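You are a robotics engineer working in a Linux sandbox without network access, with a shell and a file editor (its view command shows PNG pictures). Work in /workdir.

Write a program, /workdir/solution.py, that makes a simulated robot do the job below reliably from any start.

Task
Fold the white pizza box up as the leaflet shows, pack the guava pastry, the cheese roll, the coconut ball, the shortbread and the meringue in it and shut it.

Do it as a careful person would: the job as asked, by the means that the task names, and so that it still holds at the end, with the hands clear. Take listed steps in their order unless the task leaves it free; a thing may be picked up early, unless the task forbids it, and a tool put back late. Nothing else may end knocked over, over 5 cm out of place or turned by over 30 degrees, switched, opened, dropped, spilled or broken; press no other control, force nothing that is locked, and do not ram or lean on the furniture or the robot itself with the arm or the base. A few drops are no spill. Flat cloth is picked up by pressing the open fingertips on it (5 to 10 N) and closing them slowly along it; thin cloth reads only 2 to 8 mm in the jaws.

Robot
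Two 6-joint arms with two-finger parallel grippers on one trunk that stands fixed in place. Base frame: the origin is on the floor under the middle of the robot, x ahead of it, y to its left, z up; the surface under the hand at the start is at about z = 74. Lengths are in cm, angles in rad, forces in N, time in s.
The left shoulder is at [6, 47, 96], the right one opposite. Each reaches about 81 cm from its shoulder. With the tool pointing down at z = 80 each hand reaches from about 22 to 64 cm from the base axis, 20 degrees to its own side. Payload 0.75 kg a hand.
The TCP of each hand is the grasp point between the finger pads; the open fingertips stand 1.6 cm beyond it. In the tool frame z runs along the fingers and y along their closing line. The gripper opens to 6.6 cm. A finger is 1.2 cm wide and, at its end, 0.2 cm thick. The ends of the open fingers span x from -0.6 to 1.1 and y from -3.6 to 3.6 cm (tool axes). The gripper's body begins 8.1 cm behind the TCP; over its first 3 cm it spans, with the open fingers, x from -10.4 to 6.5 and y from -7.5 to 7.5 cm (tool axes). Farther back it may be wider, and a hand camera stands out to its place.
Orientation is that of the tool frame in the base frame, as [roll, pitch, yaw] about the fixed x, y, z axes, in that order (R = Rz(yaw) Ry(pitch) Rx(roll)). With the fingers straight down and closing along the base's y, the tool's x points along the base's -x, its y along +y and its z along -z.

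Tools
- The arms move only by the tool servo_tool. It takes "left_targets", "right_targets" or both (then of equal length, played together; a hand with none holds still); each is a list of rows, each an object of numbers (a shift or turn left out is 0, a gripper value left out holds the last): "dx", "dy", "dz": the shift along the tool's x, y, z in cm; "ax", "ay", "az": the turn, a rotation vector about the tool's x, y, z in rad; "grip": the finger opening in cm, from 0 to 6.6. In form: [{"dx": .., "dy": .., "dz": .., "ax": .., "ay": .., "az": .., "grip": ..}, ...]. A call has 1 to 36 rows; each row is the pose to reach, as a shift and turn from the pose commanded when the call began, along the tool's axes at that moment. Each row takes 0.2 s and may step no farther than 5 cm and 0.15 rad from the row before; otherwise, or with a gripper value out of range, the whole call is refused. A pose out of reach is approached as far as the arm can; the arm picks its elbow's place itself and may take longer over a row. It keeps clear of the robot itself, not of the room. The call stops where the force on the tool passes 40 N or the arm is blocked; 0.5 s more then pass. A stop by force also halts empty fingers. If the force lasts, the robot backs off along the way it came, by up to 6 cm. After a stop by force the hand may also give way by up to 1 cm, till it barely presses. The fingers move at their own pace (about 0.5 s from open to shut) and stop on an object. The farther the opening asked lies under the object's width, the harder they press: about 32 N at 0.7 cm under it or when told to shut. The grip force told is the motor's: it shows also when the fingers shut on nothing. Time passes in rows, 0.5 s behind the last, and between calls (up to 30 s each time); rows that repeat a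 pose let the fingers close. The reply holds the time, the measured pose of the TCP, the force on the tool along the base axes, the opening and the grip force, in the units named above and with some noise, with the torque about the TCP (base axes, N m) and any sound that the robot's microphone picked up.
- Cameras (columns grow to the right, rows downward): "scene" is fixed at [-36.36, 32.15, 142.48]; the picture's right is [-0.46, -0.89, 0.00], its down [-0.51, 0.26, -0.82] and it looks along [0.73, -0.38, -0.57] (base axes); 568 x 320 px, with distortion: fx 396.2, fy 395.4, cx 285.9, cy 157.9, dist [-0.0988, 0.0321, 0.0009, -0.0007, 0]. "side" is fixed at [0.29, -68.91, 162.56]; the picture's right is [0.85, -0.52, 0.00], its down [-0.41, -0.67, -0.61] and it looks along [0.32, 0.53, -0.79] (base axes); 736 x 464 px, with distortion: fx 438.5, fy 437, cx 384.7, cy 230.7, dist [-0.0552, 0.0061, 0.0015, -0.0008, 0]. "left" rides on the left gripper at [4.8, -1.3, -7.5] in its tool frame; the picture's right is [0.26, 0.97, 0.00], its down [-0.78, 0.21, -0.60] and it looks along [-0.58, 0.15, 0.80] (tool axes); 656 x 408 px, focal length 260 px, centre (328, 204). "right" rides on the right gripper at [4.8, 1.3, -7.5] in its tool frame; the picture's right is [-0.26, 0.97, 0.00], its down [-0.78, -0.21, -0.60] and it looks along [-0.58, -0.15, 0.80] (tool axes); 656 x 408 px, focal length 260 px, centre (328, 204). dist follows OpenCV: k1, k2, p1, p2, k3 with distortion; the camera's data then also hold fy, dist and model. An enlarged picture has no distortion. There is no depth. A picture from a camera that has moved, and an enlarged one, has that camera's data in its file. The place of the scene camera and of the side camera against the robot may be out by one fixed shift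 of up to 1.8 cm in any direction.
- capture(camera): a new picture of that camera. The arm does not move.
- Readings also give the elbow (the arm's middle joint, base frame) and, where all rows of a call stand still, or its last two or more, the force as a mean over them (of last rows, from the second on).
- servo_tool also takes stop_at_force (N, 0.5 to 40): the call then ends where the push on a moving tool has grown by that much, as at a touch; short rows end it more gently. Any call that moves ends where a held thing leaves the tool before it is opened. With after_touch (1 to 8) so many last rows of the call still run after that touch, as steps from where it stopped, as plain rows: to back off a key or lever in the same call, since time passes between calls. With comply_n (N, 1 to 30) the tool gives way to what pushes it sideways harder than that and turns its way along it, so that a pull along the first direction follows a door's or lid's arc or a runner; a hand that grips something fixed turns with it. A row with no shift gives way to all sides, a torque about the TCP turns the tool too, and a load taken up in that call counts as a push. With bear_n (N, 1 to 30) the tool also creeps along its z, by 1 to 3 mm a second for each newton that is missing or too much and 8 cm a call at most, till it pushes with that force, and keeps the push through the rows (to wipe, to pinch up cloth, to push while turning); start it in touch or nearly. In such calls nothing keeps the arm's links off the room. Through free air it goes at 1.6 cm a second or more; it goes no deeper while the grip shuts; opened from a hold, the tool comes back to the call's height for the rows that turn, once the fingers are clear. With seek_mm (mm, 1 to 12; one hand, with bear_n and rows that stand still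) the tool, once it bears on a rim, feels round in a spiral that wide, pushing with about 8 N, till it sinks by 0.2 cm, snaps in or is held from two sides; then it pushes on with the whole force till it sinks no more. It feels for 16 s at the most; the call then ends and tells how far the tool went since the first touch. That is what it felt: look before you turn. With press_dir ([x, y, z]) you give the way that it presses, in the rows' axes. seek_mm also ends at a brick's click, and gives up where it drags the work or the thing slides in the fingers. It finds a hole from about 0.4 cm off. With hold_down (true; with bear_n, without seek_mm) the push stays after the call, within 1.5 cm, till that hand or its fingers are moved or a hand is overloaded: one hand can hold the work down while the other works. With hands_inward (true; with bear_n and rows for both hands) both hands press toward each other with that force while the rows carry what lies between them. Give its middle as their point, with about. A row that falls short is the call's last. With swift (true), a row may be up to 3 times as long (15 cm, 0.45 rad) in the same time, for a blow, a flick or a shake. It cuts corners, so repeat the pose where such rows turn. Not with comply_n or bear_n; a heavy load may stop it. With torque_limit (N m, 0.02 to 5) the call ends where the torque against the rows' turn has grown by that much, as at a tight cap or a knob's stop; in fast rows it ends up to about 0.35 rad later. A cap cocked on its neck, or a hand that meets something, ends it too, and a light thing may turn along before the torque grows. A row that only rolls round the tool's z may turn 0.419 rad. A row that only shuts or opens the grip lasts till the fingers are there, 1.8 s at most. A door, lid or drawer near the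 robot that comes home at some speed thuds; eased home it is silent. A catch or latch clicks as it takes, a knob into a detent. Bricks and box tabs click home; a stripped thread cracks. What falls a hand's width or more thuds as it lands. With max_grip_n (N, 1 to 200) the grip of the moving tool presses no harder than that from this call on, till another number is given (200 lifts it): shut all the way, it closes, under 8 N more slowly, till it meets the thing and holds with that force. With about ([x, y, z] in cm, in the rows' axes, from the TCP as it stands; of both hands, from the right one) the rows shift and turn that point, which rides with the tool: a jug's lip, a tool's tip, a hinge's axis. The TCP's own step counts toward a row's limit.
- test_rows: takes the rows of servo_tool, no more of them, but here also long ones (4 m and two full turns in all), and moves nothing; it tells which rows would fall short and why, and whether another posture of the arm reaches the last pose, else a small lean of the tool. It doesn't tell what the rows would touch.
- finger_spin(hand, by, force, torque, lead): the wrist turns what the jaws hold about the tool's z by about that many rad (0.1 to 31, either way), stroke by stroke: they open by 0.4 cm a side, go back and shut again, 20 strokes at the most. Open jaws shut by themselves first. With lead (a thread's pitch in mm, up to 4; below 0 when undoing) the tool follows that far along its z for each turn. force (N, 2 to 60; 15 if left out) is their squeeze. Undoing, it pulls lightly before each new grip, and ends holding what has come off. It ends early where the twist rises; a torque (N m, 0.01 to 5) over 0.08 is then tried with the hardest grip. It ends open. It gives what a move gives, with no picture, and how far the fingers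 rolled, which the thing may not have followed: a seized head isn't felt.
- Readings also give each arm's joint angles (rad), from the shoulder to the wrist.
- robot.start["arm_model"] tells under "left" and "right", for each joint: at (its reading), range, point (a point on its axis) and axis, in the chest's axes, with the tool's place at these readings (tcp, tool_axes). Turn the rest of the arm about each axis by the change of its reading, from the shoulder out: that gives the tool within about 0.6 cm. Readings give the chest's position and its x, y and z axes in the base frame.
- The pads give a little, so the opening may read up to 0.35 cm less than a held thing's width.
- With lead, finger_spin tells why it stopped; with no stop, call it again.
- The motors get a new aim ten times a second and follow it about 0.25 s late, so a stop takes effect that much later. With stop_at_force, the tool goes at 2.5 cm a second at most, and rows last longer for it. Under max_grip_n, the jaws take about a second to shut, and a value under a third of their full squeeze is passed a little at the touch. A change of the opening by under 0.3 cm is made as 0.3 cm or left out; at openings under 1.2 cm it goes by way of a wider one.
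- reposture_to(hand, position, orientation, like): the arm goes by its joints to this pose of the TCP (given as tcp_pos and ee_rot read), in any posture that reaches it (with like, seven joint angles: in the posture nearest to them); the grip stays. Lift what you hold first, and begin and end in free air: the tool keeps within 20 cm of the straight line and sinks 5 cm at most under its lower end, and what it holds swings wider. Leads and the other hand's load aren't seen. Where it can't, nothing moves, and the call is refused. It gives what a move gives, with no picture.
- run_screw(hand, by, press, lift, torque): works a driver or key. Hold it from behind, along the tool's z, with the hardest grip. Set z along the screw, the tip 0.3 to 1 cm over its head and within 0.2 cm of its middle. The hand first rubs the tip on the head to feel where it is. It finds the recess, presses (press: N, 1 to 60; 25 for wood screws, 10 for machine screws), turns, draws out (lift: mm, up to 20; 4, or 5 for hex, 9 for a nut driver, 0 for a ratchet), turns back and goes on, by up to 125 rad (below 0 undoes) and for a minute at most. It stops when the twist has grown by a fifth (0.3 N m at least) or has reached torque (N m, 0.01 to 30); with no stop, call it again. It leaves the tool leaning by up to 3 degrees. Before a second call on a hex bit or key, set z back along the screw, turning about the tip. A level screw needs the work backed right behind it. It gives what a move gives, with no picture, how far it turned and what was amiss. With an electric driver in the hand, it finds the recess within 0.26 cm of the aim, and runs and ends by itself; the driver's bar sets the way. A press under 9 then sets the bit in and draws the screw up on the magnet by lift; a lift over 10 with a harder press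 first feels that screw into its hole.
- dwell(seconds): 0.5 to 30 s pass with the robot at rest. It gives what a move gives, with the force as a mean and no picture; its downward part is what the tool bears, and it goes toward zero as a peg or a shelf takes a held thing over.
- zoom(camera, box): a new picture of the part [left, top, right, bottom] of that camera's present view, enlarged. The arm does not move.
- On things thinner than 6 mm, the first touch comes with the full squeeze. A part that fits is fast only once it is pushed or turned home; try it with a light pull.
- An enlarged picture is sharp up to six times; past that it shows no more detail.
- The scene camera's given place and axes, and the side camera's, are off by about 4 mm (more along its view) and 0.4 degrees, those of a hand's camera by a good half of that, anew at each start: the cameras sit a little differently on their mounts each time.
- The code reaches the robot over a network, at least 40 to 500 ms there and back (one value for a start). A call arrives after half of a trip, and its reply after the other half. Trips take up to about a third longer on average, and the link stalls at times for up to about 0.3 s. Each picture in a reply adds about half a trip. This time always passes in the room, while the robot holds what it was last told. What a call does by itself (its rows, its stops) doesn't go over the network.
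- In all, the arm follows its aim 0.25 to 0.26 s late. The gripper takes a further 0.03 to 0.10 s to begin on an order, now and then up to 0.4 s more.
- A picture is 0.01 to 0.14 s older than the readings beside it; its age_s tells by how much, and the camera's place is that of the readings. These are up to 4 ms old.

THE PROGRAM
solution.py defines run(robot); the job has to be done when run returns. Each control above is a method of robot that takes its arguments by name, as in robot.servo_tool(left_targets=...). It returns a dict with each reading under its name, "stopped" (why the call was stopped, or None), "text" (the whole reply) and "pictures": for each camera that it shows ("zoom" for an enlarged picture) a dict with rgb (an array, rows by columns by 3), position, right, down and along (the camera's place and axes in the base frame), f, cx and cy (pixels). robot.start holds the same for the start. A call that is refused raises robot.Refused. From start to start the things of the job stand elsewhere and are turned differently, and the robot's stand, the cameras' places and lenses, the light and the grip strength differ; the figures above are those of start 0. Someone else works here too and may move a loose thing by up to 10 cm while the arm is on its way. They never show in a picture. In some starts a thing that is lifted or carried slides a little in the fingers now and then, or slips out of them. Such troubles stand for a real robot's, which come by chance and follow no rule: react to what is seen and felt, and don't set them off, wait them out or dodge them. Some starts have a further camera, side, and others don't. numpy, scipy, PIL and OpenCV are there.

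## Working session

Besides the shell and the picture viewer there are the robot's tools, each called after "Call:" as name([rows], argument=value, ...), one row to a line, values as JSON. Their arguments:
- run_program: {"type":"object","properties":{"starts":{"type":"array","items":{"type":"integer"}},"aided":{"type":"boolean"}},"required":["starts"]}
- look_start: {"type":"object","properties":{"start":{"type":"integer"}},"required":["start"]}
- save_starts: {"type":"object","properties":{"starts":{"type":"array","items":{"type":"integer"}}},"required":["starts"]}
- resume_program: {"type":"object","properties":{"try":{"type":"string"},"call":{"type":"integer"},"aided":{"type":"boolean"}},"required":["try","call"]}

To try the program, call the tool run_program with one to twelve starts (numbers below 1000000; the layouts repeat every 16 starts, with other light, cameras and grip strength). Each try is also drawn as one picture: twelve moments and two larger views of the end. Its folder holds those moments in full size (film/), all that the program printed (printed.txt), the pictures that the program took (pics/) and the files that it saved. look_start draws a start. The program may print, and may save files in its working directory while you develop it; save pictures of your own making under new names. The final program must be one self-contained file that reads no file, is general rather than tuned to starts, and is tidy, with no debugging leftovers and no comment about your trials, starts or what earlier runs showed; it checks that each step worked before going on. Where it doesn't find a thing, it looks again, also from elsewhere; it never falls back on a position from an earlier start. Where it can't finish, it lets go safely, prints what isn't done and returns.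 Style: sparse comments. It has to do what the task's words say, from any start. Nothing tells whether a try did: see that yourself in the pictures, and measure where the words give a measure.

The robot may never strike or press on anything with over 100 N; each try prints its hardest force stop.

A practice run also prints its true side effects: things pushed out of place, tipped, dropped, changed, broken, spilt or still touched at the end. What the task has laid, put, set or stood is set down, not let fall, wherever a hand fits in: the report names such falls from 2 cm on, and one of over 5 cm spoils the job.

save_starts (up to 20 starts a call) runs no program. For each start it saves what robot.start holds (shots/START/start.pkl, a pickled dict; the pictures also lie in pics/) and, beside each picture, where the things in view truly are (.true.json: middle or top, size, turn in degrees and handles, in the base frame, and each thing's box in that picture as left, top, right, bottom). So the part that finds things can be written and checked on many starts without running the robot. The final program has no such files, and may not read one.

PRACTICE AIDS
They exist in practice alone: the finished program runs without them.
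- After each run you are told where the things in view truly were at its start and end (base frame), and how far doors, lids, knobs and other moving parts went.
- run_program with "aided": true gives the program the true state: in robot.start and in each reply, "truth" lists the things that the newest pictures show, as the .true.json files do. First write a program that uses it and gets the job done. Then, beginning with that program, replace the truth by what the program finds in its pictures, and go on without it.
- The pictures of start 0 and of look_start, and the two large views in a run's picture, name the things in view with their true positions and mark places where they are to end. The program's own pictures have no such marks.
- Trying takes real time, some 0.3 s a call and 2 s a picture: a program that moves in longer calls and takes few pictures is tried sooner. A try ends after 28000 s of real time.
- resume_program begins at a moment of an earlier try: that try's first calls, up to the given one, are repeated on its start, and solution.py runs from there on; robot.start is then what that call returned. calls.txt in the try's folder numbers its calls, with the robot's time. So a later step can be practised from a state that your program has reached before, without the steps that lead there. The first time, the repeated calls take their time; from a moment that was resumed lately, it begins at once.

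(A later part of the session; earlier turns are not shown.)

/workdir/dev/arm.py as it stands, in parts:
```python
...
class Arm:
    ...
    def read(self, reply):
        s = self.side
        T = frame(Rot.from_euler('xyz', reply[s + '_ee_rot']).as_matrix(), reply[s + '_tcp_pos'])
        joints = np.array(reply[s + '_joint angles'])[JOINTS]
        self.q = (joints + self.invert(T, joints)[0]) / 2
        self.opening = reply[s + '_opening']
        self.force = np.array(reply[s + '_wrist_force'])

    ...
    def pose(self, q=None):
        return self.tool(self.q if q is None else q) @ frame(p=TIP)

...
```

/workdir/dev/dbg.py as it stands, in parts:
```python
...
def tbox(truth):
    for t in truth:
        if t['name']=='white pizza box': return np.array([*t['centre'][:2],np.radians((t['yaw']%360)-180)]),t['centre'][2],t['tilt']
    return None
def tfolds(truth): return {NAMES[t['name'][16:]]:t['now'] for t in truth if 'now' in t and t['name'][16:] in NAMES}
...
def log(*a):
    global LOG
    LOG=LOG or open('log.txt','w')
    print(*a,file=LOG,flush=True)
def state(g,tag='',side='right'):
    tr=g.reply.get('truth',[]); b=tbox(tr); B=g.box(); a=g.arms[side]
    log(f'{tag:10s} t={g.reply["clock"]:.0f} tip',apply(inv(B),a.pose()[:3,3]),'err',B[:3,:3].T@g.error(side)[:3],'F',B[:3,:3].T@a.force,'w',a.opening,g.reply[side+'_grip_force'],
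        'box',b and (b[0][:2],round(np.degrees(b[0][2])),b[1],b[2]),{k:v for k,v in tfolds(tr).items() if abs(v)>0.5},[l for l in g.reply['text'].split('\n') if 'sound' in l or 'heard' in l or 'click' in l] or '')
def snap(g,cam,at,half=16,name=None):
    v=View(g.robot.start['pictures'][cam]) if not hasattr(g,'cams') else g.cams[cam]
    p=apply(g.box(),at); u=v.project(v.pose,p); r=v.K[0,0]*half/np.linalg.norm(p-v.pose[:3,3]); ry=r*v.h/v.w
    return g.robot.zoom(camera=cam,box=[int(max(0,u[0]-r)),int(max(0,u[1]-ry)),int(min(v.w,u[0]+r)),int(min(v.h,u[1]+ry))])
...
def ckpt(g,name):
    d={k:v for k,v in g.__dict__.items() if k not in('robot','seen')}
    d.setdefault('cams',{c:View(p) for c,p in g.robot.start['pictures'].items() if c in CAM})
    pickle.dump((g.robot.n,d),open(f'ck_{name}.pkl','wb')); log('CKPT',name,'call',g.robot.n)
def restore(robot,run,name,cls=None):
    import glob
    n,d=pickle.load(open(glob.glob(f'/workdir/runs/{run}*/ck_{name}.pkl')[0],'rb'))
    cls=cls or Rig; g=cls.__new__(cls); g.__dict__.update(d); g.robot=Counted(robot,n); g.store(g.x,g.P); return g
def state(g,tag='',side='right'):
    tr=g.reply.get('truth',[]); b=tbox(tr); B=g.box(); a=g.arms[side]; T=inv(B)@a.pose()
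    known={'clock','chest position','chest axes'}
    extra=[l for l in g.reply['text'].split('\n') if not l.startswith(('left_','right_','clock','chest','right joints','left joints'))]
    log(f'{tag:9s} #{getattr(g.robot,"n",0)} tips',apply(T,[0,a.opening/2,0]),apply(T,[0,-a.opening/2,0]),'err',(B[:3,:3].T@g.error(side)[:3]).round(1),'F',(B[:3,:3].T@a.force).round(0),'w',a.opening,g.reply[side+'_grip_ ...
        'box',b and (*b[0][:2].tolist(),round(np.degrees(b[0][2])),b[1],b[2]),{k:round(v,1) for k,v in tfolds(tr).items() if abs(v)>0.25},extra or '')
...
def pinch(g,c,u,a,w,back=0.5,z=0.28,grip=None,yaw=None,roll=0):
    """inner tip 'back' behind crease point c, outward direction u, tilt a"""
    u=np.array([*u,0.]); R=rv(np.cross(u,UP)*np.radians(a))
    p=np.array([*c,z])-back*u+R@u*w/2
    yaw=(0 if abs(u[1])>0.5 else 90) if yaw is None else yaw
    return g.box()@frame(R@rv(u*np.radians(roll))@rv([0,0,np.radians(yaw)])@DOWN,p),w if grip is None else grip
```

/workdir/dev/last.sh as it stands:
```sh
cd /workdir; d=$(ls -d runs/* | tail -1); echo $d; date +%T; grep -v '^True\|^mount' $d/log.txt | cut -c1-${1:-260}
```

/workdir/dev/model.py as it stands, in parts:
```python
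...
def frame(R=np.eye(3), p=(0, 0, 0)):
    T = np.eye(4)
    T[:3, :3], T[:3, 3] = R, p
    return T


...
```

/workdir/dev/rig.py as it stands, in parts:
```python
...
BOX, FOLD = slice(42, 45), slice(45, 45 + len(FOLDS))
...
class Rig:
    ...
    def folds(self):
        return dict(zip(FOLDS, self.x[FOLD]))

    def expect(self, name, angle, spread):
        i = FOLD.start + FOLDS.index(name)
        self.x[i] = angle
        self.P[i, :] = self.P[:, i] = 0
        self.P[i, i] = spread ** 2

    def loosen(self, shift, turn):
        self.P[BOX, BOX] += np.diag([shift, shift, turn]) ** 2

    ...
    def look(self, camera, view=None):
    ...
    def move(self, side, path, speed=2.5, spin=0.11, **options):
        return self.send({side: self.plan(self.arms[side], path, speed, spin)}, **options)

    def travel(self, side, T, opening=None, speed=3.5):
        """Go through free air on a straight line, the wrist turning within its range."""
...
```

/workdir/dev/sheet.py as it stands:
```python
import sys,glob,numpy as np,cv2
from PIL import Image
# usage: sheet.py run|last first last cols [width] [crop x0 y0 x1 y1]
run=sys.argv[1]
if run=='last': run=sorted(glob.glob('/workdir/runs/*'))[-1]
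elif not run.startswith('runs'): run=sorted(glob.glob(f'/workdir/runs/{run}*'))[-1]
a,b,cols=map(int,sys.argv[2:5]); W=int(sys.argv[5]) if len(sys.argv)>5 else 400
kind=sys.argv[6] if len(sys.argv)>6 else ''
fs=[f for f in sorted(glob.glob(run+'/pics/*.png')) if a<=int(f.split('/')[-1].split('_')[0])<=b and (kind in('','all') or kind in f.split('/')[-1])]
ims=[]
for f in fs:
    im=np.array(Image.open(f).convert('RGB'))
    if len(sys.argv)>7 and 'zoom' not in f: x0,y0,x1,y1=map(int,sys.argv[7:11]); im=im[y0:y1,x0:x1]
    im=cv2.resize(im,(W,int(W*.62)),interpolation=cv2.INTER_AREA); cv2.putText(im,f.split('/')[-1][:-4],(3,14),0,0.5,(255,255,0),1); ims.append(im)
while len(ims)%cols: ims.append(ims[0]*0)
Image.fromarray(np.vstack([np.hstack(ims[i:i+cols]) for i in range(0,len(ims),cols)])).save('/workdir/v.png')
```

Call:
resume_program(try="009_start11", call=13, aided=true)

```text
start 11: the program ran to its end; ended at 37 s after 8 calls; force stops 0; side effects: pastry box is still touched; picture: runs/015_start11/film.png
truly, at the start (base frame, cm): white pizza box middle [42.0, -26.5, 74.1], turned 168.0 degrees; guava pastry middle [40.4, 18.2, 75.4], turned -109.0 degrees; white pizza box inside top [42.0, -26.6, 74.3], turned 168.0 degrees; cheese roll middle [37.8, 10.2, 75.5], turned -109.0 degrees; coconut ball middle [48.4, 14.8, 75.8], turned -114.0 degrees; shortbread middle [47.8, 5.9, 75.3], turned -114.0 degrees; meringue middle [56.3, 11.3, 75.9], turned -112.0 degrees; white pizza box right front ear middle [31.2, -11.8, 74.1], turned to -0.0 degrees (shut 90.0, open 0.0); white pizza box right side middle [28.7, -23.8, 74.1], turned to 0.0 degrees (shut 90.0, open 0.0); white pizza box front wall middle [44.5, -14.6, 74.1],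 turned to -0.0 degrees (shut 90.0, open 0.0); white pizza box wall top middle [45.0, -12.0, 74.1], turned to -0.0 degrees (shut 90.0, open 0.0); white pizza box inner wall middle [45.5, -9.3, 74.1], turned to 0.0 degrees (shut 90.0, open 0.0); baking sheet middle [46.7, 10.9, 74.4], turned -113.0 degrees; white pizza box right back ear middle [26.3, -35.5, 74.1], turned to 0.0 degrees (shut 90.0, open 0.0); white pizza box back wall middle [39.6, -38.3, 74.1], turned to -0.0 degrees (shut 90.0, open 0.0); white pizza box left front ear middle [57.8, -17.2, 74.1], turned to -0.0 degrees (shut 90.0, open 0.0)
truly, at the end (base frame, cm): white pizza box middle [43.3, -26.1, 74.1], turned 169.0 degrees; guava pastry middle [40.4, 18.2, 75.4], turned -109.0 degrees; white pizza box inside top [43.3, -26.3, 74.3], turned 169.0 degrees; cheese roll middle [37.8, 10.2, 75.5], turned -109.0 degrees; coconut ball middle [48.4, 14.8, 75.8], turned -114.0 degrees; shortbread middle [47.8, 5.9, 75.3], turned -114.0 degrees; meringue middle [56.3, 11.3, 75.9], turned -112.0 degrees; white pizza box left side middle [56.7, -28.7, 74.2], turned to 0.5 degrees (shut 90.0, open 0.0); white pizza box left front ear middle [58.9, -16.7, 74.2], turned to 0.1 degrees (shut 90.0, open 0.0); white pizza box left back ear middle [54.4, -40.5, 74.2], turned to 0.1 degrees (shut 90.0, open 0.0); white pizza box front wall middle [45.6, -14.3, 74.2], turned to 0.0 degrees (shut 90.0, open 0.0); white pizza box back wall middle [41.0, -38.0, 74.1], turned to 0.0 degrees (shut 90.0, open 0.0); white pizza box wall top middle [46.1, -11.6, 74.2], turned to -0.0 degrees (shut 90.0, open 0.0); white pizza box inner wall middle [46.6, -8.9, 74.2], turned to -0.0 degrees (shut 90.0, open 0.0); white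 pizza box left lid wing middle [51.2, -52.0, 74.2], turned to 0.0 degrees (shut 90.0, open 0.0); white pizza box right side middle [30.0, -23.6, 74.2], turned to 0.1 degrees (shut 90.0, open 0.0)
truly, parts that move: white pizza box right front ear turns from 90 (shut) to 0 (open) degrees: -0 at the start, -0 to -0 on the way, -0 at the end; white pizza box right side turns from 90 (shut) to 0 (open) degrees: 0 at the start, 0 to 0.1 on the way, 0.1 at the end; white pizza box front wall turns from 90 (shut) to 0 (open) degrees: -0 at the start, -0 to 0.1 on the way, 0 at the end; white pizza box wall top turns from 90 (shut) to 0 (open) degrees: -0 at the start, -0 to -0 on the way, -0 at the end; white pizza box inner wall turns from 90 (shut) to 0 (open) degrees: 0 at the start, 0 to 0 on the way, -0 at the end; white pizza box right back ear turns from 90 (shut) to 0 (open) degrees: 0 at the start, 0 to 0 on the way, 0 at the end; white pizza box back wall turns from 90 (shut) to 0 (open) degrees: -0 at the start, -0 to 0.1 on the way, 0 at the end; white pizza box left front ear turns from 90 (shut) to 0 (open) degrees: -0 at the start, -0 to 0.1 on the way, 0.1 at the end
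```

```bash
cd /workdir; sh dev/last.sh
```

```text
runs/015_start11
06:39:19
push      #14 t27 tips [ 9.15 -0.11  0.54] [15.72 -0.15  0.02] err [ 0.6 -0.1  0.2] F [10.  4. -0.] w 6.59 0.0 box (41.8, -26.5, -11, 74.1, 0) {} 
press     #15 t30 tips [ 9.45 -0.07  0.3 ] [15.78 -0.14 -0.03] err [ 0.3 -0.1  1.5] F [-6. -4. 22.] w 6.34 0.0 box (41.8, -26.5, -11, 74.2, 0) {} 
close     #16 t31 tips [ 9.79 -0.08  0.25] [15.8  -0.15 -0.02] err [ 0.4 -0.1  1.8] F [-11.  -8.  23.] w 6.01 6.5 box (41.8, -26.5, -11, 74.1, 0) {} 
tilt-1    #17 t32 tips [10.    0.08  0.25] [15.98  0.04  0.21] err [0.6 0.1 1.8] F [ 1. -0. 16.] w 5.98 6.7 box (42.0, -26.4, -11, 74.1, 0) {'side+': 2.9} 
tilt1     #18 t33 tips [10.    0.09  0.27] [15.98  0.06  0.46] err [0.6 0.1 1.8] F [-0. -1. 16.] w 5.98 7.0 box (42.0, -26.4, -11, 74.1, 0) {'side+': 5.5} 
tilt3     #19 t34 tips [10.    0.04  0.25] [15.97  0.02  0.62] err [0.6 0.  1.8] F [ 1. -1. 16.] w 5.98 6.7 box (42.1, -26.4, -11, 74.1, 0) {'side+': 7.3} 
tilt4     #20 t36 tips [10.54  0.4   0.26] [15.27  0.4   0.69] err [0.6 0.4 1.8] F [-1. -2. 13.] w 4.75 1.4 box (42.7, -26.2, -11, 74.1, 0) {'side+': 0.5} 
tilt5     #21 t36 tips [11.17  0.62  0.26] [14.64  0.65  0.63] err [0.6 0.6 1.7] F [-0.  0. 11.] w 3.49 1.1 box (43.3, -26.1, -11, 74.1, 0) {'side+': 0.5} 
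16.475074291229248
```

```bash
cd /workdir; ls runs/011_start11/pics runs/014_start11/pics; python dev/sheet.py 011 0 100 2 650 zoom
```

```text
runs/011_start11/pics:
026_zoom.json
026_zoom.png
029_zoom.json
029_zoom.png
033_zoom.json
033_zoom.png
036_zoom.json
036_zoom.png
039_zoom.json
039_zoom.png
042_right.json
042_right.png

runs/014_start11/pics:
022_right.json
022_right.png
032_zoom.json
032_zoom.png
033_right.json
033_right.png
037_right.json
037_right.png
```

View /workdir/v.png

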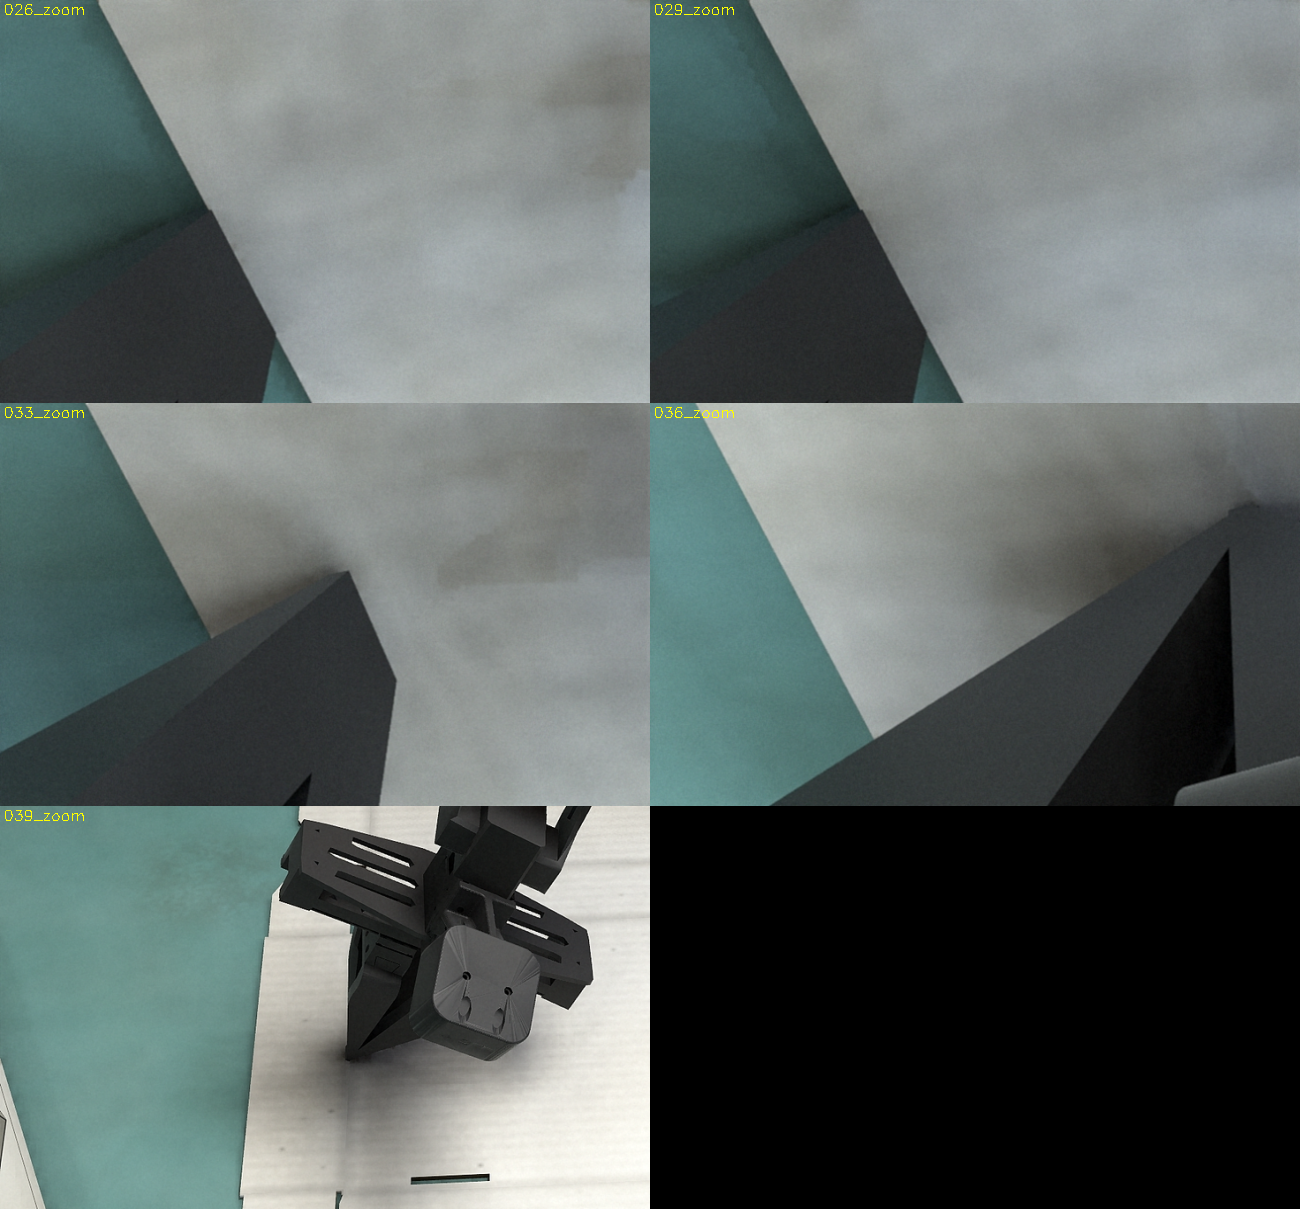

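```bash
cd /workdir; cat >> dev/dbg.py <<'E'
def sync(g):
    b=tbox(g.reply.get('truth',[]))
    if b: g.x[BOX][:2]=b[0][:2]+g.off if hasattr(g,'off') else b[0][:2]
    if b and abs(g.x[BOX][2]-b[0][2])>0.01: g.x[BOX][2]=b[0][2]
def fold(g,n): return tfolds(g.reply.get('truth',[])).get(n,np.nan)
E
cat > solution.py <<'E'
import sys; sys.path.insert(0,'/workdir/dev')
from dbg import *
def run(robot):
    g=restore(robot,'009','a'); t0=time.time(); arm=g.arms['right']
    for N,depth,roll,yaw in((14,2.2,0,90),(4,1.5,0,90),(8,1.5,0,102),(8,1.5,25,90),(8,1.5,-25,90),(22,3,0,90)):
        P=lambda *a,**k: pinch(g,(11.15,0),(1,0),*a,roll=roll,yaw=yaw,**k)
        dz=0.5*abs(np.sin(np.radians(roll)))
        log('---',N,depth,roll,yaw)
        g.move('right',[P(-5,6.6,back=1.0,z=1.5+dz),P(-5,6.6,back=1.0,z=0.45+dz),P(-5,6.6,back=2.6,z=0.45+dz)],0.5); 
        g.move('right',[P(-3,6.6,back=2.1,z=dz-depth*.7)],0.2); state(g,'press'); 
        g.move('right',[P(-2.5,6.6,back=2.1,z=dz-depth,grip=0)],0.2,0.02,max_grip_n=N); state(g,'close')
        out=[]
        for a in(0,2,4,6,8,10,12,14,17,20,25,30):
            w=arm.opening
            g.move('right',[P(a,w,z=dz-depth,back=2.1-(6.6-w)/2,grip=0)],0.4,0.04)
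            out.append((a,fold(g,'side+'),arm.opening,g.reply['right_grip_force'],round(arm.force[2])))
            if arm.opening<w-0.5: break
        log(*out)
        g.move('right',[P(a,arm.opening,z=3,back=0.5,grip=0),P(0,6.6,z=6,back=1)]); g.loosen(1,0.03); g.look('right'); state(g,'up')
    log(time.time()-t0)
E
```

```text
(no output)
```

Call:
resume_program(try="009_start11", call=13, aided=true)

```text
start 11: the program crashed; ended at 92 s after 43 calls; force stops 0; side effects: none; picture: runs/016_start11/film.png
truly, at the start (base frame, cm): white pizza box middle [42.0, -26.5, 74.1], turned 168.0 degrees; guava pastry middle [40.4, 18.2, 75.4], turned -109.0 degrees; white pizza box inside top [42.0, -26.6, 74.3], turned 168.0 degrees; cheese roll middle [37.8, 10.2, 75.5], turned -109.0 degrees; coconut ball middle [48.4, 14.8, 75.8], turned -114.0 degrees; shortbread middle [47.8, 5.9, 75.3], turned -114.0 degrees; meringue middle [56.3, 11.3, 75.9], turned -112.0 degrees; white pizza box right front ear middle [31.2, -11.8, 74.1], turned to -0.0 degrees (shut 90.0, open 0.0); white pizza box right side middle [28.7, -23.8, 74.1], turned to 0.0 degrees (shut 90.0, open 0.0); white pizza box front wall middle [44.5, -14.6, 74.1], turned to -0.0 degrees (shut 90.0, open 0.0); white pizza box wall top middle [45.0, -12.0, 74.1], turned to -0.0 degrees (shut 90.0, open 0.0); white pizza box inner wall middle [45.5, -9.3, 74.1], turned to 0.0 degrees (shut 90.0, open 0.0); baking sheet middle [46.7, 10.9, 74.4], turned -113.0 degrees; white pizza box right back ear middle [26.3, -35.5, 74.1], turned to 0.0 degrees (shut 90.0, open 0.0); white pizza box back wall middle [39.6, -38.3, 74.1], turned to -0.0 degrees (shut 90.0, open 0.0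); white pizza box left front ear middle [57.8, -17.2, 74.1], turned to -0.0 degrees (shut 90.0, open 0.0)
truly, at the end (base frame, cm): white pizza box middle [46.9, -25.3, 74.1], turned 169.0 degrees; guava pastry middle [40.4, 18.2, 75.4], turned -109.0 degrees; white pizza box inside top [46.9, -25.5, 74.3], turned 169.0 degrees; cheese roll middle [37.8, 10.2, 75.5], turned -109.0 degrees; coconut ball middle [48.4, 14.8, 75.8], turned -114.0 degrees; shortbread middle [47.8, 5.9, 75.3], turned -114.0 degrees; meringue middle [56.3, 11.3, 75.9], turned -112.0 degrees; white pizza box left side middle [60.2, -27.9, 74.3], turned to 3.7 degrees (shut 90.0, open 0.0); white pizza box left back ear middle [58.0, -39.7, 74.3], turned to 0.1 degrees (shut 90.0, open 0.0); white pizza box left front ear middle [62.5, -15.8, 74.3], turned to 0.1 degrees (shut 90.0, open 0.0); white pizza box back wall middle [44.6, -37.2, 74.1], turned to 0.0 degrees (shut 90.0, open 0.0); white pizza box front wall middle [49.1, -13.5, 74.2], turned to 0.2 degrees (shut 90.0, open 0.0); white pizza box wall top middle [49.7, -10.8, 74.2], turned to -0.0 degrees (shut 90.0, open 0.0); leaflet middle [80.8, -35.9, 87.3], turned -84.0 degrees; white pizza box inner wall middle [50.2, -8.1, 74.2], turned to -0.0 degrees (shut 90.0, open 0.0); white pizza box left lid wing middle [54.8, -51.2, 74.2], turned to 0.0 degrees (shut 90.0, open 0.0)
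truly, parts that move: white pizza box right front ear turns from 90 (shut) to 0 (open) degrees: -0 at the start, -0 to -0 on the way, -0 at the end; white pizza box right side turns from 90 (shut) to 0 (open) degrees: 0 at the start, 0 to 0.1 on the way, 0.1 at the end; white pizza box front wall turns from 90 (shut) to 0 (open) degrees: -0 at the start, -0 to 0.3 on the way, 0.2 at the end; white pizza box wall top turns from 90 (shut) to 0 (open) degrees: -0 at the start, -0 to -0 on the way, -0 at the end; white pizza box inner wall turns from 90 (shut) to 0 (open) degrees: 0 at the start, 0 to 0 on the way, -0 at the end; white pizza box right back ear turns from 90 (shut) to 0 (open) degrees: 0 at the start, 0 to 0 on the way, 0 at the end; white pizza box back wall turns from 90 (shut) to 0 (open) degrees: -0 at the start, -0 to 0.1 on the way, 0 at the end; white pizza box left front ear turns from 90 (shut) to 0 (open) degrees: -0 at the start, -0 to 0.1 on the way, 0.1 at the end
Traceback (most recent call last):
  File "solution.py", line 9, in run
    g.move('right',[P(-5,6.6,back=1.0,z=1.5+dz),P(-5,6.6,back=1.0,z=0.45+dz),P(-5,6.6,back=2.6,z=0.45+dz)],0.5);
    ~~~~~~^^^^^^^^^^^^^^^^^^^^^^^^^^^^^^^^^^^^^^^^^^^^^^^^^^^^^^^^^^^^^^^^^^^^^^^^^^^^^^^^^^^^^^^^^^^^^^^^^^^^^
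  File "/workdir/dev/rig.py", line 251, in move
    return self.send({side: self.plan(self.arms[side], path, speed, spin)}, **options)
                            ~~~~~~~~~^^^^^^^^^^^^^^^^^^^^^^^^^^^^^^^^^^^^
  File "/workdir/dev/rig.py", line 214, in plan
    raise OutOfReach(f'{arm.side} hand: {T[:3, 3].round(1)} {q.round(2)} {miss:.2f}')
rig.OutOfReach: right hand: [ 59.4 -27.4  75.4] [ 0.43  1.45  0.01 -0.22  1.84 -0.98] 0.48
```

```bash
cd /workdir; sh dev/last.sh 400
```

```text
runs/016_start11
06:42:36
--- 14 2.2 0 90
press     #15 t30 tips [ 9.41 -0.11  0.27] [15.66 -0.15 -0.08] err [ 0.2 -0.1  1.8] F [-11.  -7.  26.] w 6.26 0.0 box (41.7, -26.5, -11, 74.2, 0) {} 
close     #16 t32 tips [10.12  0.09  0.19] [15.88  0.04 -0.  ] err [0.7 0.1 2.4] F [-3. -4. 31.] w 5.76 12.5 box (41.9, -26.3, -11, 74.1, 0) {'side+': 1.4} 
(0, 4.8, 5.69, 13.7, 22) (2, 7.2, 5.69, 13.7, 22) (4, 9.7, 5.69, 13.2, 22) (6, 12.8, 5.65, 12.6, 21) (8, 15.2, 5.65, 12.2, 21) (10, 17.0, 5.62, 13.5, 22) (12, 18.4, 5.62, 12.7, 20) (14, 2.6, 2.12, 0.0, 17)
up        #26 t43 tips [ 8.17 -0.79  5.92] [14.76 -0.84  5.89] err [-0.1 -0.1 -0.1] F [-8. -5.  1.] w 6.59 0.0 box (43.9, -26.2, -11, 74.1, 0) {'side+': 2.6, 'front': 0.3} 
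--- 4 1.5 0 90
press     #28 t50 tips [ 9.39 -0.12  0.27] [15.68 -0.18 -0.07] err [ 0.2 -0.2  1.3] F [-6. -4. 21.] w 6.3 0.0 box (43.7, -26.2, -11, 74.2, 0) {'side+': 2.6, 'front': 0.3} 
close     #29 t51 tips [ 9.81 -0.14  0.21] [15.71 -0.19 -0.06] err [ 0.4 -0.2  1.7] F [-4. -3. 24.] w 5.9 4.9 box (43.7, -26.2, -11, 74.1, 0) {'side+': 2.8, 'front': 0.3} 
(0, 6.9, 5.9, 5.2, 15) (2, 9.2, 5.9, 5.3, 15) (4, 10.4, 5.9, 4.7, 16) (6, 4.4, 4.9, 0.8, 10)
up        #35 t57 tips [ 9.17 -0.47  5.86] [15.76 -0.5   5.83] err [-0.1  0.  -0.1] F [-10.  -6.   0.] w 6.59 0.0 box (44.8, -26.0, -11, 74.2, 0) {'side+': 4.4} 
--- 8 1.5 0 102
press     #37 t64 tips [ 9.39 -0.79  0.26] [15.51  0.46 -0.08] err [ 0.1 -0.2  1.3] F [-6. -5. 21.] w 6.26 0.1 box (44.3, -26.0, -11, 74.1, 0) {'side+': 4.1} 
close     #38 t65 tips [ 9.81 -0.7   0.19] [15.51  0.48 -0.08] err [ 0.3 -0.1  1.7] F [-2. -3. 22.] w 5.83 6.4 box (44.4, -26.0, -11, 74.1, 0) {'side+': 4.3} 
(0, 8.7, 5.83, 6.3, 16) (2, 11.2, 5.8, 7.3, 15) (4, 13.3, 5.8, 6.8, 14) (6, 14.5, 5.8, 6.5, 15) (8, 3.8, 4.72, 0.7, 10)
up        #45 t73 tips [ 9.49 -1.27  5.93] [15.95  0.04  5.87] err [-0.1 -0.1 -0.1] F [-10.  -5.   2.] w 6.59 0.0 box (45.5, -25.6, -11, 74.1, 0) {'side+': 3.8} 
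--- 8 1.5 25 90
press     #47 t80 tips [ 9.34 -0.14  0.65] [15.63 -0.17  0.24] err [ 0.1 -0.2  1.5] F [-11.  -9.  21.] w 6.3 0.2 box (45.1, -25.7, -10, 74.1, 0) {'side+': 3.7} 
close     #48 t82 tips [10.25  0.06  0.5 ] [15.76 -0.01  0.29] err [0.7 0.  1.8] F [-0. -4. 22.] w 5.51 6.8 box (45.3, -25.5, -10, 74.1, 0) {'side+': 4.1} 
(0, 7.6, 5.51, 6.7, 14) (2, 9.7, 5.47, 7.0, 14) (4, 12.0, 5.47, 6.2, 14) (6, 14.4, 5.47, 6.2, 14) (8, 15.6, 5.47, 6.2, 14) (10, 3.7, 1.94, 0.2, 8)
up        #56 t92 tips [ 8.61 -0.64  5.75] [15.2  -0.65  5.7 ] err [-0.2 -0.  -0.3] F [-10.  -4.   2.] w 6.59 0.1 box (46.9, -25.3, -11, 74.1, 0) {'side+': 3.7} 
--- 8 1.5 -25 90
```

```bash
cd /workdir; sed -i 's/for N,depth,roll,yaw in.*/for N,depth,roll,yaw in((22,2.4,0,90),(32,2.6,0,90)):/; s/for a in(0,2,4,6,8,10,12,14,17,20,25,30)/for a in(0,4,8,12,15,18,21,25,30,36,42)/' solution.py; python - <<'E'
s=open('/workdir/solution.py').read()
s=s.replace("        g.move('right',[P(a,arm.opening,z=3","""        if a==42:
            g.move('right',[P(a,arm.opening,z=0.3,back=1.6,grip=0)]); state(g,'ease')
            g.move('right',[P(a,6.6,z=0.6,back=1.6)]*2); state(g,'open')
            g.move('right',[P(a,6.6,z=3,back=0)]); state(g,'off'); snap(g,'side',[13,0,3]); return
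        g.move('right',[P(a,arm.opening,z=3""")
open('/workdir/solution.py','w').write(s)
E
```

```text
(no output)
```

Call:
resume_program(try="009_start11", call=13, aided=true)

```text
start 11: the program ran to its end; ended at 48 s after 13 calls; force stops 2, the hardest at 44 N; side effects: none; picture: runs/017_start11/film.png
truly, at the start (base frame, cm): white pizza box middle [42.0, -26.5, 74.1], turned 168.0 degrees; guava pastry middle [40.4, 18.2, 75.4], turned -109.0 degrees; white pizza box inside top [42.0, -26.6, 74.3], turned 168.0 degrees; cheese roll middle [37.8, 10.2, 75.5], turned -109.0 degrees; coconut ball middle [48.4, 14.8, 75.8], turned -114.0 degrees; shortbread middle [47.8, 5.9, 75.3], turned -114.0 degrees; meringue middle [56.3, 11.3, 75.9], turned -112.0 degrees; white pizza box right front ear middle [31.2, -11.8, 74.1], turned to -0.0 degrees (shut 90.0, open 0.0); white pizza box right side middle [28.7, -23.8, 74.1], turned to 0.0 degrees (shut 90.0, open 0.0); white pizza box front wall middle [44.5, -14.6, 74.1], turned to -0.0 degrees (shut 90.0, open 0.0); white pizza box wall top middle [45.0, -12.0, 74.1], turned to -0.0 degrees (shut 90.0, open 0.0); white pizza box inner wall middle [45.5, -9.3, 74.1], turned to 0.0 degrees (shut 90.0, open 0.0); baking sheet middle [46.7, 10.9, 74.4], turned -113.0 degrees; white pizza box right back ear middle [26.3, -35.5, 74.1], turned to 0.0 degrees (shut 90.0, open 0.0); white pizza box back wall middle [39.6, -38.3, 74.1], turned to -0.0 degrees (shut 90.0, open 0.0); white pizza box left front ear middle [57.8, -17.2, 74.1], turned to -0.0 degrees (shut 90.0, open 0.0)
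truly, at the end (base frame, cm): white pizza box middle [38.7, -25.9, 74.2], turned 171.0 degrees; guava pastry middle [40.4, 18.2, 75.4], turned -109.0 degrees; white pizza box inside top [38.7, -26.1, 74.3], turned 171.0 degrees; cheese roll middle [37.8, 10.2, 75.5], turned -109.0 degrees; coconut ball middle [48.4, 14.8, 75.8], turned -114.0 degrees; shortbread middle [47.8, 5.9, 75.3], turned -114.0 degrees; meringue middle [56.3, 11.3, 75.9], turned -112.0 degrees; white pizza box left side middle [52.1, -28.0, 74.2], turned to -0.0 degrees (shut 90.0, open 0.0); white pizza box left back ear middle [50.3, -39.8, 74.2], turned to 1.3 degrees (shut 90.0, open 0.0); white pizza box left front ear middle [53.9, -15.9, 74.2], turned to 1.3 degrees (shut 90.0, open 0.0); white pizza box back wall middle [36.9, -37.9, 74.2], turned to -0.0 degrees (shut 90.0, open 0.0); white pizza box front wall middle [40.5, -14.0, 74.2], turned to 0.4 degrees (shut 90.0, open 0.0); white pizza box wall top middle [40.9, -11.3, 74.2], turned to -0.1 degrees (shut 90.0, open 0.0); white pizza box inner wall middle [41.3, -8.6, 74.2], turned to -0.1 degrees (shut 90.0, open 0.0); white pizza box left lid wing middle [47.5, -51.5, 74.2], turned to 0.1 degrees (shut 90.0, open 0.0); leaflet middle [80.8, -35.9, 87.3], turned -84.0 degrees
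truly, parts that move: white pizza box right front ear turns from 90 (shut) to 0 (open) degrees: -0 at the start, -0 to -0 on the way, -0 at the end; white pizza box right side turns from 90 (shut) to 0 (open) degrees: 0 at the start, 0 to 0 on the way, 0 at the end; white pizza box front wall turns from 90 (shut) to 0 (open) degrees: -0 at the start, -0 to 0.7 on the way, 0.4 at the end; white pizza box wall top turns from 90 (shut) to 0 (open) degrees: -0 at the start, -0.1 to -0 on the way, -0.1 at the end; white pizza box inner wall turns from 90 (shut) to 0 (open) degrees: 0 at the start, -0.1 to 0 on the way, -0.1 at the end; white pizza box right back ear turns from 90 (shut) to 0 (open) degrees: 0 at the start, 0 to 0 on the way, 0 at the end; white pizza box back wall turns from 90 (shut) to 0 (open) degrees: -0 at the start, -0 to 0.2 on the way, -0 at the end; white pizza box left front ear turns from 90 (shut) to 0 (open) degrees: -0 at the start, -0 to 1.3 on the way, 1.3 at the end
stopped stopped in row 1 (right hand): the force on the tool passed its limit at 44 N (the readings are from after the stop); the commanded pose is now the measured one []
stopped stopped in row 2 (right hand): the force on the tool passed its limit at 40 N (the readings are from after the stop); the commanded pose is now the measured one []
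```

```bash
cd /workdir; sh dev/last.sh 400
```

```text
runs/017_start11
06:44:16
--- 22 2.4 0 90
press     #15 t30 tips [ 9.47 -0.11  0.24] [15.65 -0.16 -0.09] err [ 0.2 -0.1  1.9] F [-11.  -7.  29.] w 6.19 0.0 box (41.7, -26.5, -11, 74.2, 0) {} 
close     #16 t32 tips [10.83  0.08  0.2 ] [15.54  0.04  0.07] err [0.8 0.1 2.7] F [-3. -4. 34.] w 4.72 22.8 box (41.6, -26.3, -11, 74.1, 0) {'side+': 2.8, 'front': 0.7} 
(0, 6.5, 4.03, 23.5, 21)
up        #19 t35 tips [11.53 -0.76  5.42] [18.08 -0.94  5.33] err [-0.2 -0.1 -0.6] F [-2.  1. -4.] w 6.55 0.0 box (40.4, -26.1, -10, 74.1, 0) {'side+': 0.5, 'front': 0.3} 
--- 32 2.6 0 90
press     #21 t43 tips [ 9.56 -0.11  0.28] [15.71 -0.17 -0.05] err [ 0.3 -0.1  2.1] F [-14.  -9.  31.] w 6.16 0.1 box (40.1, -26.2, -10, 74.2, 0) {'front': 0.3} 
close     #22 t45 tips [10.19  0.03  0.17] [15.83 -0.   -0.02] err [0.7 0.  2.8] F [-5. -5. 39.] w 5.65 22.7 box (40.3, -26.1, -10, 74.1, 0) {'side+': 1.3, 'front': 0.4} 
(0, 1.3, 5.65, 0.1, 2) (4, -0.4, 1.8, 0.0, -1)
up        #26 t48 tips [12.   -0.51  6.15] [18.58 -0.67  6.2 ] err [ 0.1 -0.4  0.2] F [-8. -4.  1.] w 6.59 0.1 box (38.7, -25.9, -9, 74.2, 0) {'bear+': 1.3, 'fear+': 1.3, 'front': 0.4} 
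43.32241344451904
```

```bash
cd /workdir; cat > solution.py <<'E'
import sys; sys.path.insert(0,'/workdir/dev')
from dbg import *
def run(robot):
    g=restore(robot,'009','a'); t0=time.time(); arm=g.arms['right']
    P=lambda *a,**k: pinch(g,(13.8,-9.32),(0,-1),*a,**k)
    g.move('right',[(arm.pose()@frame(p=[0,0,-3]),None)])
    g.travel('right',*P(-5,6.6,back=0.2,z=4)); g.look('right'); state(g,'over')
    for N,depth in((12,1.8),(12,1.8)):
        g.move('right',[P(-5,6.6,back=0.2,z=1.5),P(-5,6.6,back=0.2,z=0.65),P(-5,6.6,back=1.6,z=0.6)],0.5); state(g,'push')
        g.move('right',[P(-3,6.6,back=1.2,z=-depth*.7)],0.2); state(g,'press'); 
        g.move('right',[P(-2.5,6.6,back=1.2,z=-depth,grip=0)],0.2,0.02,max_grip_n=N); state(g,'close')
        out=[]
        for a in(0,4,8,12,15,18,21,25,30,36,42):
            w=arm.opening
            g.move('right',[P(a,w,z=-depth,back=1.2-(6.6-w)/2,grip=0)],0.4,0.04)
            out.append((a,fold(g,'bear+'),arm.opening,g.reply['right_grip_force'],round(arm.force[2])))
            if arm.opening<w-0.7: break
        log(*out)
        if a==42:
            g.move('right',[P(a,arm.opening,z=0.1,back=0.9,grip=0)]); state(g,'ease')
            g.move('right',[P(a,6.6,z=0.6,back=0.7)]*2); state(g,'open')
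            g.move('right',[P(a,6.6,z=3,back=0)]); state(g,'off'); snap(g,'side',[13,-9,3]); break
        g.move('right',[P(a,arm.opening,z=3,back=0.5,grip=0),P(0,6.6,z=6,back=1)]); g.loosen(1,0.03); g.look('right'); state(g,'up')
    ckpt(g,'b')
    log(time.time()-t0)
E
```

```text
(no output)
```

Call:
resume_program(try="009_start11", call=13, aided=true)

```text
start 11: the program ran to its end; ended at 57 s after 21 calls; force stops 0; side effects: none; picture: runs/018_start11/film.png
truly, at the start (base frame, cm): white pizza box middle [42.0, -26.5, 74.1], turned 168.0 degrees; guava pastry middle [40.4, 18.2, 75.4], turned -109.0 degrees; white pizza box inside top [42.0, -26.6, 74.3], turned 168.0 degrees; cheese roll middle [37.8, 10.2, 75.5], turned -109.0 degrees; coconut ball middle [48.4, 14.8, 75.8], turned -114.0 degrees; shortbread middle [47.8, 5.9, 75.3], turned -114.0 degrees; meringue middle [56.3, 11.3, 75.9], turned -112.0 degrees; white pizza box right front ear middle [31.2, -11.8, 74.1], turned to -0.0 degrees (shut 90.0, open 0.0); white pizza box right side middle [28.7, -23.8, 74.1], turned to 0.0 degrees (shut 90.0, open 0.0); white pizza box front wall middle [44.5, -14.6, 74.1], turned to -0.0 degrees (shut 90.0, open 0.0); white pizza box wall top middle [45.0, -12.0, 74.1], turned to -0.0 degrees (shut 90.0, open 0.0); white pizza box inner wall middle [45.5, -9.3, 74.1], turned to 0.0 degrees (shut 90.0, open 0.0); baking sheet middle [46.7, 10.9, 74.4], turned -113.0 degrees; white pizza box right back ear middle [26.3, -35.5, 74.1], turned to 0.0 degrees (shut 90.0, open 0.0); white pizza box back wall middle [39.6, -38.3, 74.1], turned to -0.0 degrees (shut 90.0, open 0.0); white pizza box left front ear middle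 [57.8, -17.2, 74.1], turned to -0.0 degrees (shut 90.0, open 0.0)
truly, at the end (base frame, cm): white pizza box middle [42.4, -25.2, 74.2], turned 171.0 degrees; guava pastry middle [40.4, 18.2, 75.4], turned -109.0 degrees; white pizza box inside top [42.3, -25.4, 74.3], turned 171.0 degrees; cheese roll middle [37.8, 10.2, 75.5], turned -109.0 degrees; coconut ball middle [48.4, 14.8, 75.8], turned -114.0 degrees; shortbread middle [47.8, 5.9, 75.3], turned -114.0 degrees; meringue middle [56.3, 11.3, 75.9], turned -112.0 degrees; white pizza box left back ear middle [54.0, -39.0, 74.8], turned to 14.7 degrees (shut 90.0, open 0.0); white pizza box left lid wing middle [51.2, -50.8, 74.2], turned to 0.0 degrees (shut 90.0, open 0.0); white pizza box left side middle [55.8, -27.3, 74.2], turned to -0.0 degrees (shut 90.0, open 0.0); white pizza box back wall middle [40.5, -37.2, 74.2], turned to 0.0 degrees (shut 90.0, open 0.0); white pizza box lid middle [38.8, -48.6, 74.2], turned to -0.1 degrees (shut 90.0, open 0.0); white pizza box left front ear middle [57.6, -15.2, 74.2], turned to 0.0 degrees (shut 90.0, open 0.0); leaflet middle [80.8, -35.9, 87.3], turned -84.0 degrees; white pizza box lid flap middle [37.1, -59.6, 74.2], turned to -0.0 degrees (shut 90.0, open 0.0); white pizza box right back ear middle [27.2, -35.1, 74.2], turned to 0.1 degrees (shut 90.0, open 0.0)
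truly, parts that move: white pizza box right front ear turns from 90 (shut) to 0 (open) degrees: -0 at the start, -0 to -0 on the way, -0 at the end; white pizza box right side turns from 90 (shut) to 0 (open) degrees: 0 at the start, 0 to 0 on the way, 0 at the end; white pizza box front wall turns from 90 (shut) to 0 (open) degrees: -0 at the start, -0 to -0 on the way, -0 at the end; white pizza box wall top turns from 90 (shut) to 0 (open) degrees: -0 at the start, -0 to -0 on the way, -0 at the end; white pizza box inner wall turns from 90 (shut) to 0 (open) degrees: 0 at the start, 0 to 0 on the way, 0 at the end; white pizza box right back ear turns from 90 (shut) to 0 (open) degrees: 0 at the start, 0 to 0.1 on the way, 0.1 at the end; white pizza box back wall turns from 90 (shut) to 0 (open) degrees: -0 at the start, -0 to 0.1 on the way, 0 at the end; white pizza box left front ear turns from 90 (shut) to 0 (open) degrees: -0 at the start, -0 to -0 on the way, 0 at the end
stopped stopped in row 2 (right hand): the held thing left the tool; the commanded pose is now the measured one []
```

```bash
cd /workdir; sh dev/last.sh 400
```

```text
runs/018_start11
06:46:27
over      #16 t30 tips [13.51 -9.    3.6 ] [ 13.54 -15.56   2.97] err [-0.2  0.2 -0.4] F [ 8.  3. -4.] w 6.59 0.0 box (42.0, -26.5, -12, 74.1, 0) {} 
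push      #17 t33 tips [13.76 -7.71  0.66] [ 13.75 -14.28   0.06] err [-0.  0.  0.] F [-3. -2.  2.] w 6.59 0.1 box (41.9, -26.0, -11, 74.1, 0) {} 
press     #18 t36 tips [14.02 -7.68  0.42] [ 13.97 -14.26   0.01] err [0.2 0.4 1.6] F [-12.  -2.  25.] w 6.59 0.1 box (41.9, -26.0, -11, 74.1, 0) {} 
close     #19 t37 tips [14.09 -8.6   0.26] [ 14.02 -14.21  -0.02] err [0.3 0.  2.1] F [-17.  -8.  33.] w 5.62 11.5 box (41.9, -26.0, -10, 74.2, 0) {} 
(0, 1.7, 5.58, 10.7, 25) (4, 6.1, 5.58, 10.6, 27) (8, 10.3, 5.54, 11.3, 24) (12, 14.5, 5.54, 10.8, 25) (15, 17.8, 5.51, 10.5, 25) (18, 21.2, 5.51, 10.4, 24) (21, 24.1, 5.47, 11.3, 23) (25, 28.1, 5.33, 11.6, 22) (30, 32.9, 5.29, 10.5, 22) (36, 39.0, 5.26, 11.1, 22) (42, 45.2, 5.26, 10.7, 22)
ease      #31 t55 tips [ 14.2  -10.03   2.18] [ 14.19 -10.4    2.51] err [0. 0. 0.] F [ 1. -0. -1.] w 0.5 0.1 box (42.4, -25.4, -9, 74.2, 0) {'bear+': 19.3} ['stopped in row 2 (right hand): the held thing left the tool; the comma']
open      #32 t56 tips [14.15 -8.9   0.85] [ 14.11 -13.74   5.32] err [ 0.3 -0.2  0.3] F [ 9.  7. -4.] w 6.59 0.0 box (42.4, -25.2, -9, 74.2, 0) {'bear+': 14.7} 
off       #33 t57 tips [14.14 -9.6   3.24] [ 14.1  -14.46   7.7 ] err [ 0.3 -0.3  0.3] F [10.  6. -3.] w 6.59 0.0 box (42.4, -25.2, -9, 74.2, 0) {'bear+': 14.7} 
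CKPT b call 34
55.609981536865234
```

```bash
cd /workdir; cat > solution.py <<'E'
import sys; sys.path.insert(0,'/workdir/dev')
from dbg import *
def run(robot):
    g=restore(robot,'018','b'); t0=time.time(); arm=g.arms['right']
    P=lambda *a,**k: pinch(g,(13.6,-9.32),(0,-1),*a,**k)
    g.move('right',[P(0,6.6,back=0.2,z=6)]); g.loosen(1,0.03); g.expect('bear+',15,5); g.look('right'); state(g,'over'); log(g.x[BOX],g.folds['bear+'])
    for k in range(3):
        g.move('right',[P(0,6.6,back=0.5,z=1.5)]+[P(0,6.6,back=0.5,z=z) for z in(0.8,0.4,0.1,-0.2,-0.5,-0.7)],2); state(g,'press'); 
        for N in((6,) if k==0 else (1,2,3,4,6)):
            g.move('right',[P(0,6.6,back=0.5,z=-0.7,grip=0)]*2,0.2,0.02,max_grip_n=N); state(g,f'close{N}')
        for a in(15,30,42):
            w=arm.opening
            g.move('right',[P(a,w,z=-0.7,back=0.5-(6.6-w)/2,grip=0)],0.8,0.08); state(g,f'tilt{a}')
        g.move('right',[P(a,w,z=0.3,back=0.5-(6.6-w)/2,grip=6.6)]*2); state(g,'open')
        g.move('right',[P(0,6.6,z=1.5,back=0.5)]); state(g,'off')
        g.move('right',[P(0,6.6,back=0.2,z=7)]); g.loosen(1,0.03); g.expect('bear+',fold(g,'bear+'),5); g.look('right'); state(g,'over'); log(g.x[BOX],g.folds['bear+'])
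        if k==0: ckpt(g,'c')
        if fold(g,'bear+')>60: break
    log(time.time()-t0)
E
```

```text
(no output)
```

Call:
resume_program(try="018_start11", call=34, aided=true)

```text
start 11: the program ran to its end; ended at 124 s after 37 calls; force stops 0; side effects: none; picture: runs/019_start11/film.png
truly, at the start (base frame, cm): white pizza box middle [42.0, -26.5, 74.1], turned 168.0 degrees; guava pastry middle [40.4, 18.2, 75.4], turned -109.0 degrees; white pizza box inside top [42.0, -26.6, 74.3], turned 168.0 degrees; cheese roll middle [37.8, 10.2, 75.5], turned -109.0 degrees; coconut ball middle [48.4, 14.8, 75.8], turned -114.0 degrees; shortbread middle [47.8, 5.9, 75.3], turned -114.0 degrees; meringue middle [56.3, 11.3, 75.9], turned -112.0 degrees; white pizza box right front ear middle [31.2, -11.8, 74.1], turned to -0.0 degrees (shut 90.0, open 0.0); white pizza box right side middle [28.7, -23.8, 74.1], turned to 0.0 degrees (shut 90.0, open 0.0); white pizza box front wall middle [44.5, -14.6, 74.1], turned to -0.0 degrees (shut 90.0, open 0.0); white pizza box wall top middle [45.0, -12.0, 74.1], turned to -0.0 degrees (shut 90.0, open 0.0); white pizza box inner wall middle [45.5, -9.3, 74.1], turned to 0.0 degrees (shut 90.0, open 0.0); baking sheet middle [46.7, 10.9, 74.4], turned -113.0 degrees; white pizza box right back ear middle [26.3, -35.5, 74.1], turned to 0.0 degrees (shut 90.0, open 0.0); white pizza box back wall middle [39.6, -38.3, 74.1], turned to -0.0 degrees (shut 90.0, open 0.0); white pizza box left front ear middle [57.8, -17.2, 74.1], turned to -0.0 degrees (shut 90.0, open 0.0)
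truly, at the end (base frame, cm): white pizza box middle [43.2, -26.0, 74.2], turned 172.0 degrees; guava pastry middle [40.4, 18.2, 75.4], turned -109.0 degrees; white pizza box inside top [43.2, -26.2, 74.3], turned 172.0 degrees; cheese roll middle [37.8, 10.2, 75.5], turned -109.0 degrees; coconut ball middle [48.4, 14.8, 75.8], turned -114.0 degrees; shortbread middle [47.8, 5.9, 75.3], turned -114.0 degrees; meringue middle [56.3, 11.3, 75.9], turned -112.0 degrees; white pizza box left back ear middle [55.3, -38.3, 76.6], turned to 63.8 degrees (shut 90.0, open 0.0); white pizza box left lid wing middle [52.5, -51.4, 74.2], turned to 0.1 degrees (shut 90.0, open 0.0); white pizza box left side middle [56.7, -27.8, 74.2], turned to -0.0 degrees (shut 90.0, open 0.0); white pizza box back wall middle [41.6, -38.0, 74.1], turned to 0.0 degrees (shut 90.0, open 0.0); white pizza box lid middle [40.1, -49.4, 74.1], turned to 0.0 degrees (shut 90.0, open 0.0); leaflet middle [80.8, -35.9, 87.3], turned -84.0 degrees; white pizza box left front ear middle [58.3, -15.7, 74.2], turned to 0.0 degrees (shut 90.0, open 0.0); white pizza box lid flap middle [38.6, -60.4, 74.1], turned to -0.0 degrees (shut 90.0, open 0.0); white pizza box right back ear middle [28.2, -36.1, 74.2], turned to 0.1 degrees (shut 90.0, open 0.0)
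truly, parts that move: white pizza box right front ear turns from 90 (shut) to 0 (open) degrees: -0 at the start, -0 to -0 on the way, -0 at the end; white pizza box right side turns from 90 (shut) to 0 (open) degrees: 0 at the start, 0 to 0 on the way, 0 at the end; white pizza box front wall turns from 90 (shut) to 0 (open) degrees: -0 at the start, -0 to -0 on the way, -0 at the end; white pizza box wall top turns from 90 (shut) to 0 (open) degrees: -0 at the start, -0 to -0 on the way, -0 at the end; white pizza box inner wall turns from 90 (shut) to 0 (open) degrees: 0 at the start, 0 to 0 on the way, 0 at the end; white pizza box right back ear turns from 90 (shut) to 0 (open) degrees: 0 at the start, 0 to 0.1 on the way, 0.1 at the end; white pizza box back wall turns from 90 (shut) to 0 (open) degrees: -0 at the start, -0 to 0.1 on the way, 0 at the end; white pizza box left front ear turns from 90 (shut) to 0 (open) degrees: -0 at the start, -0 to -0 on the way, 0 at the end
```

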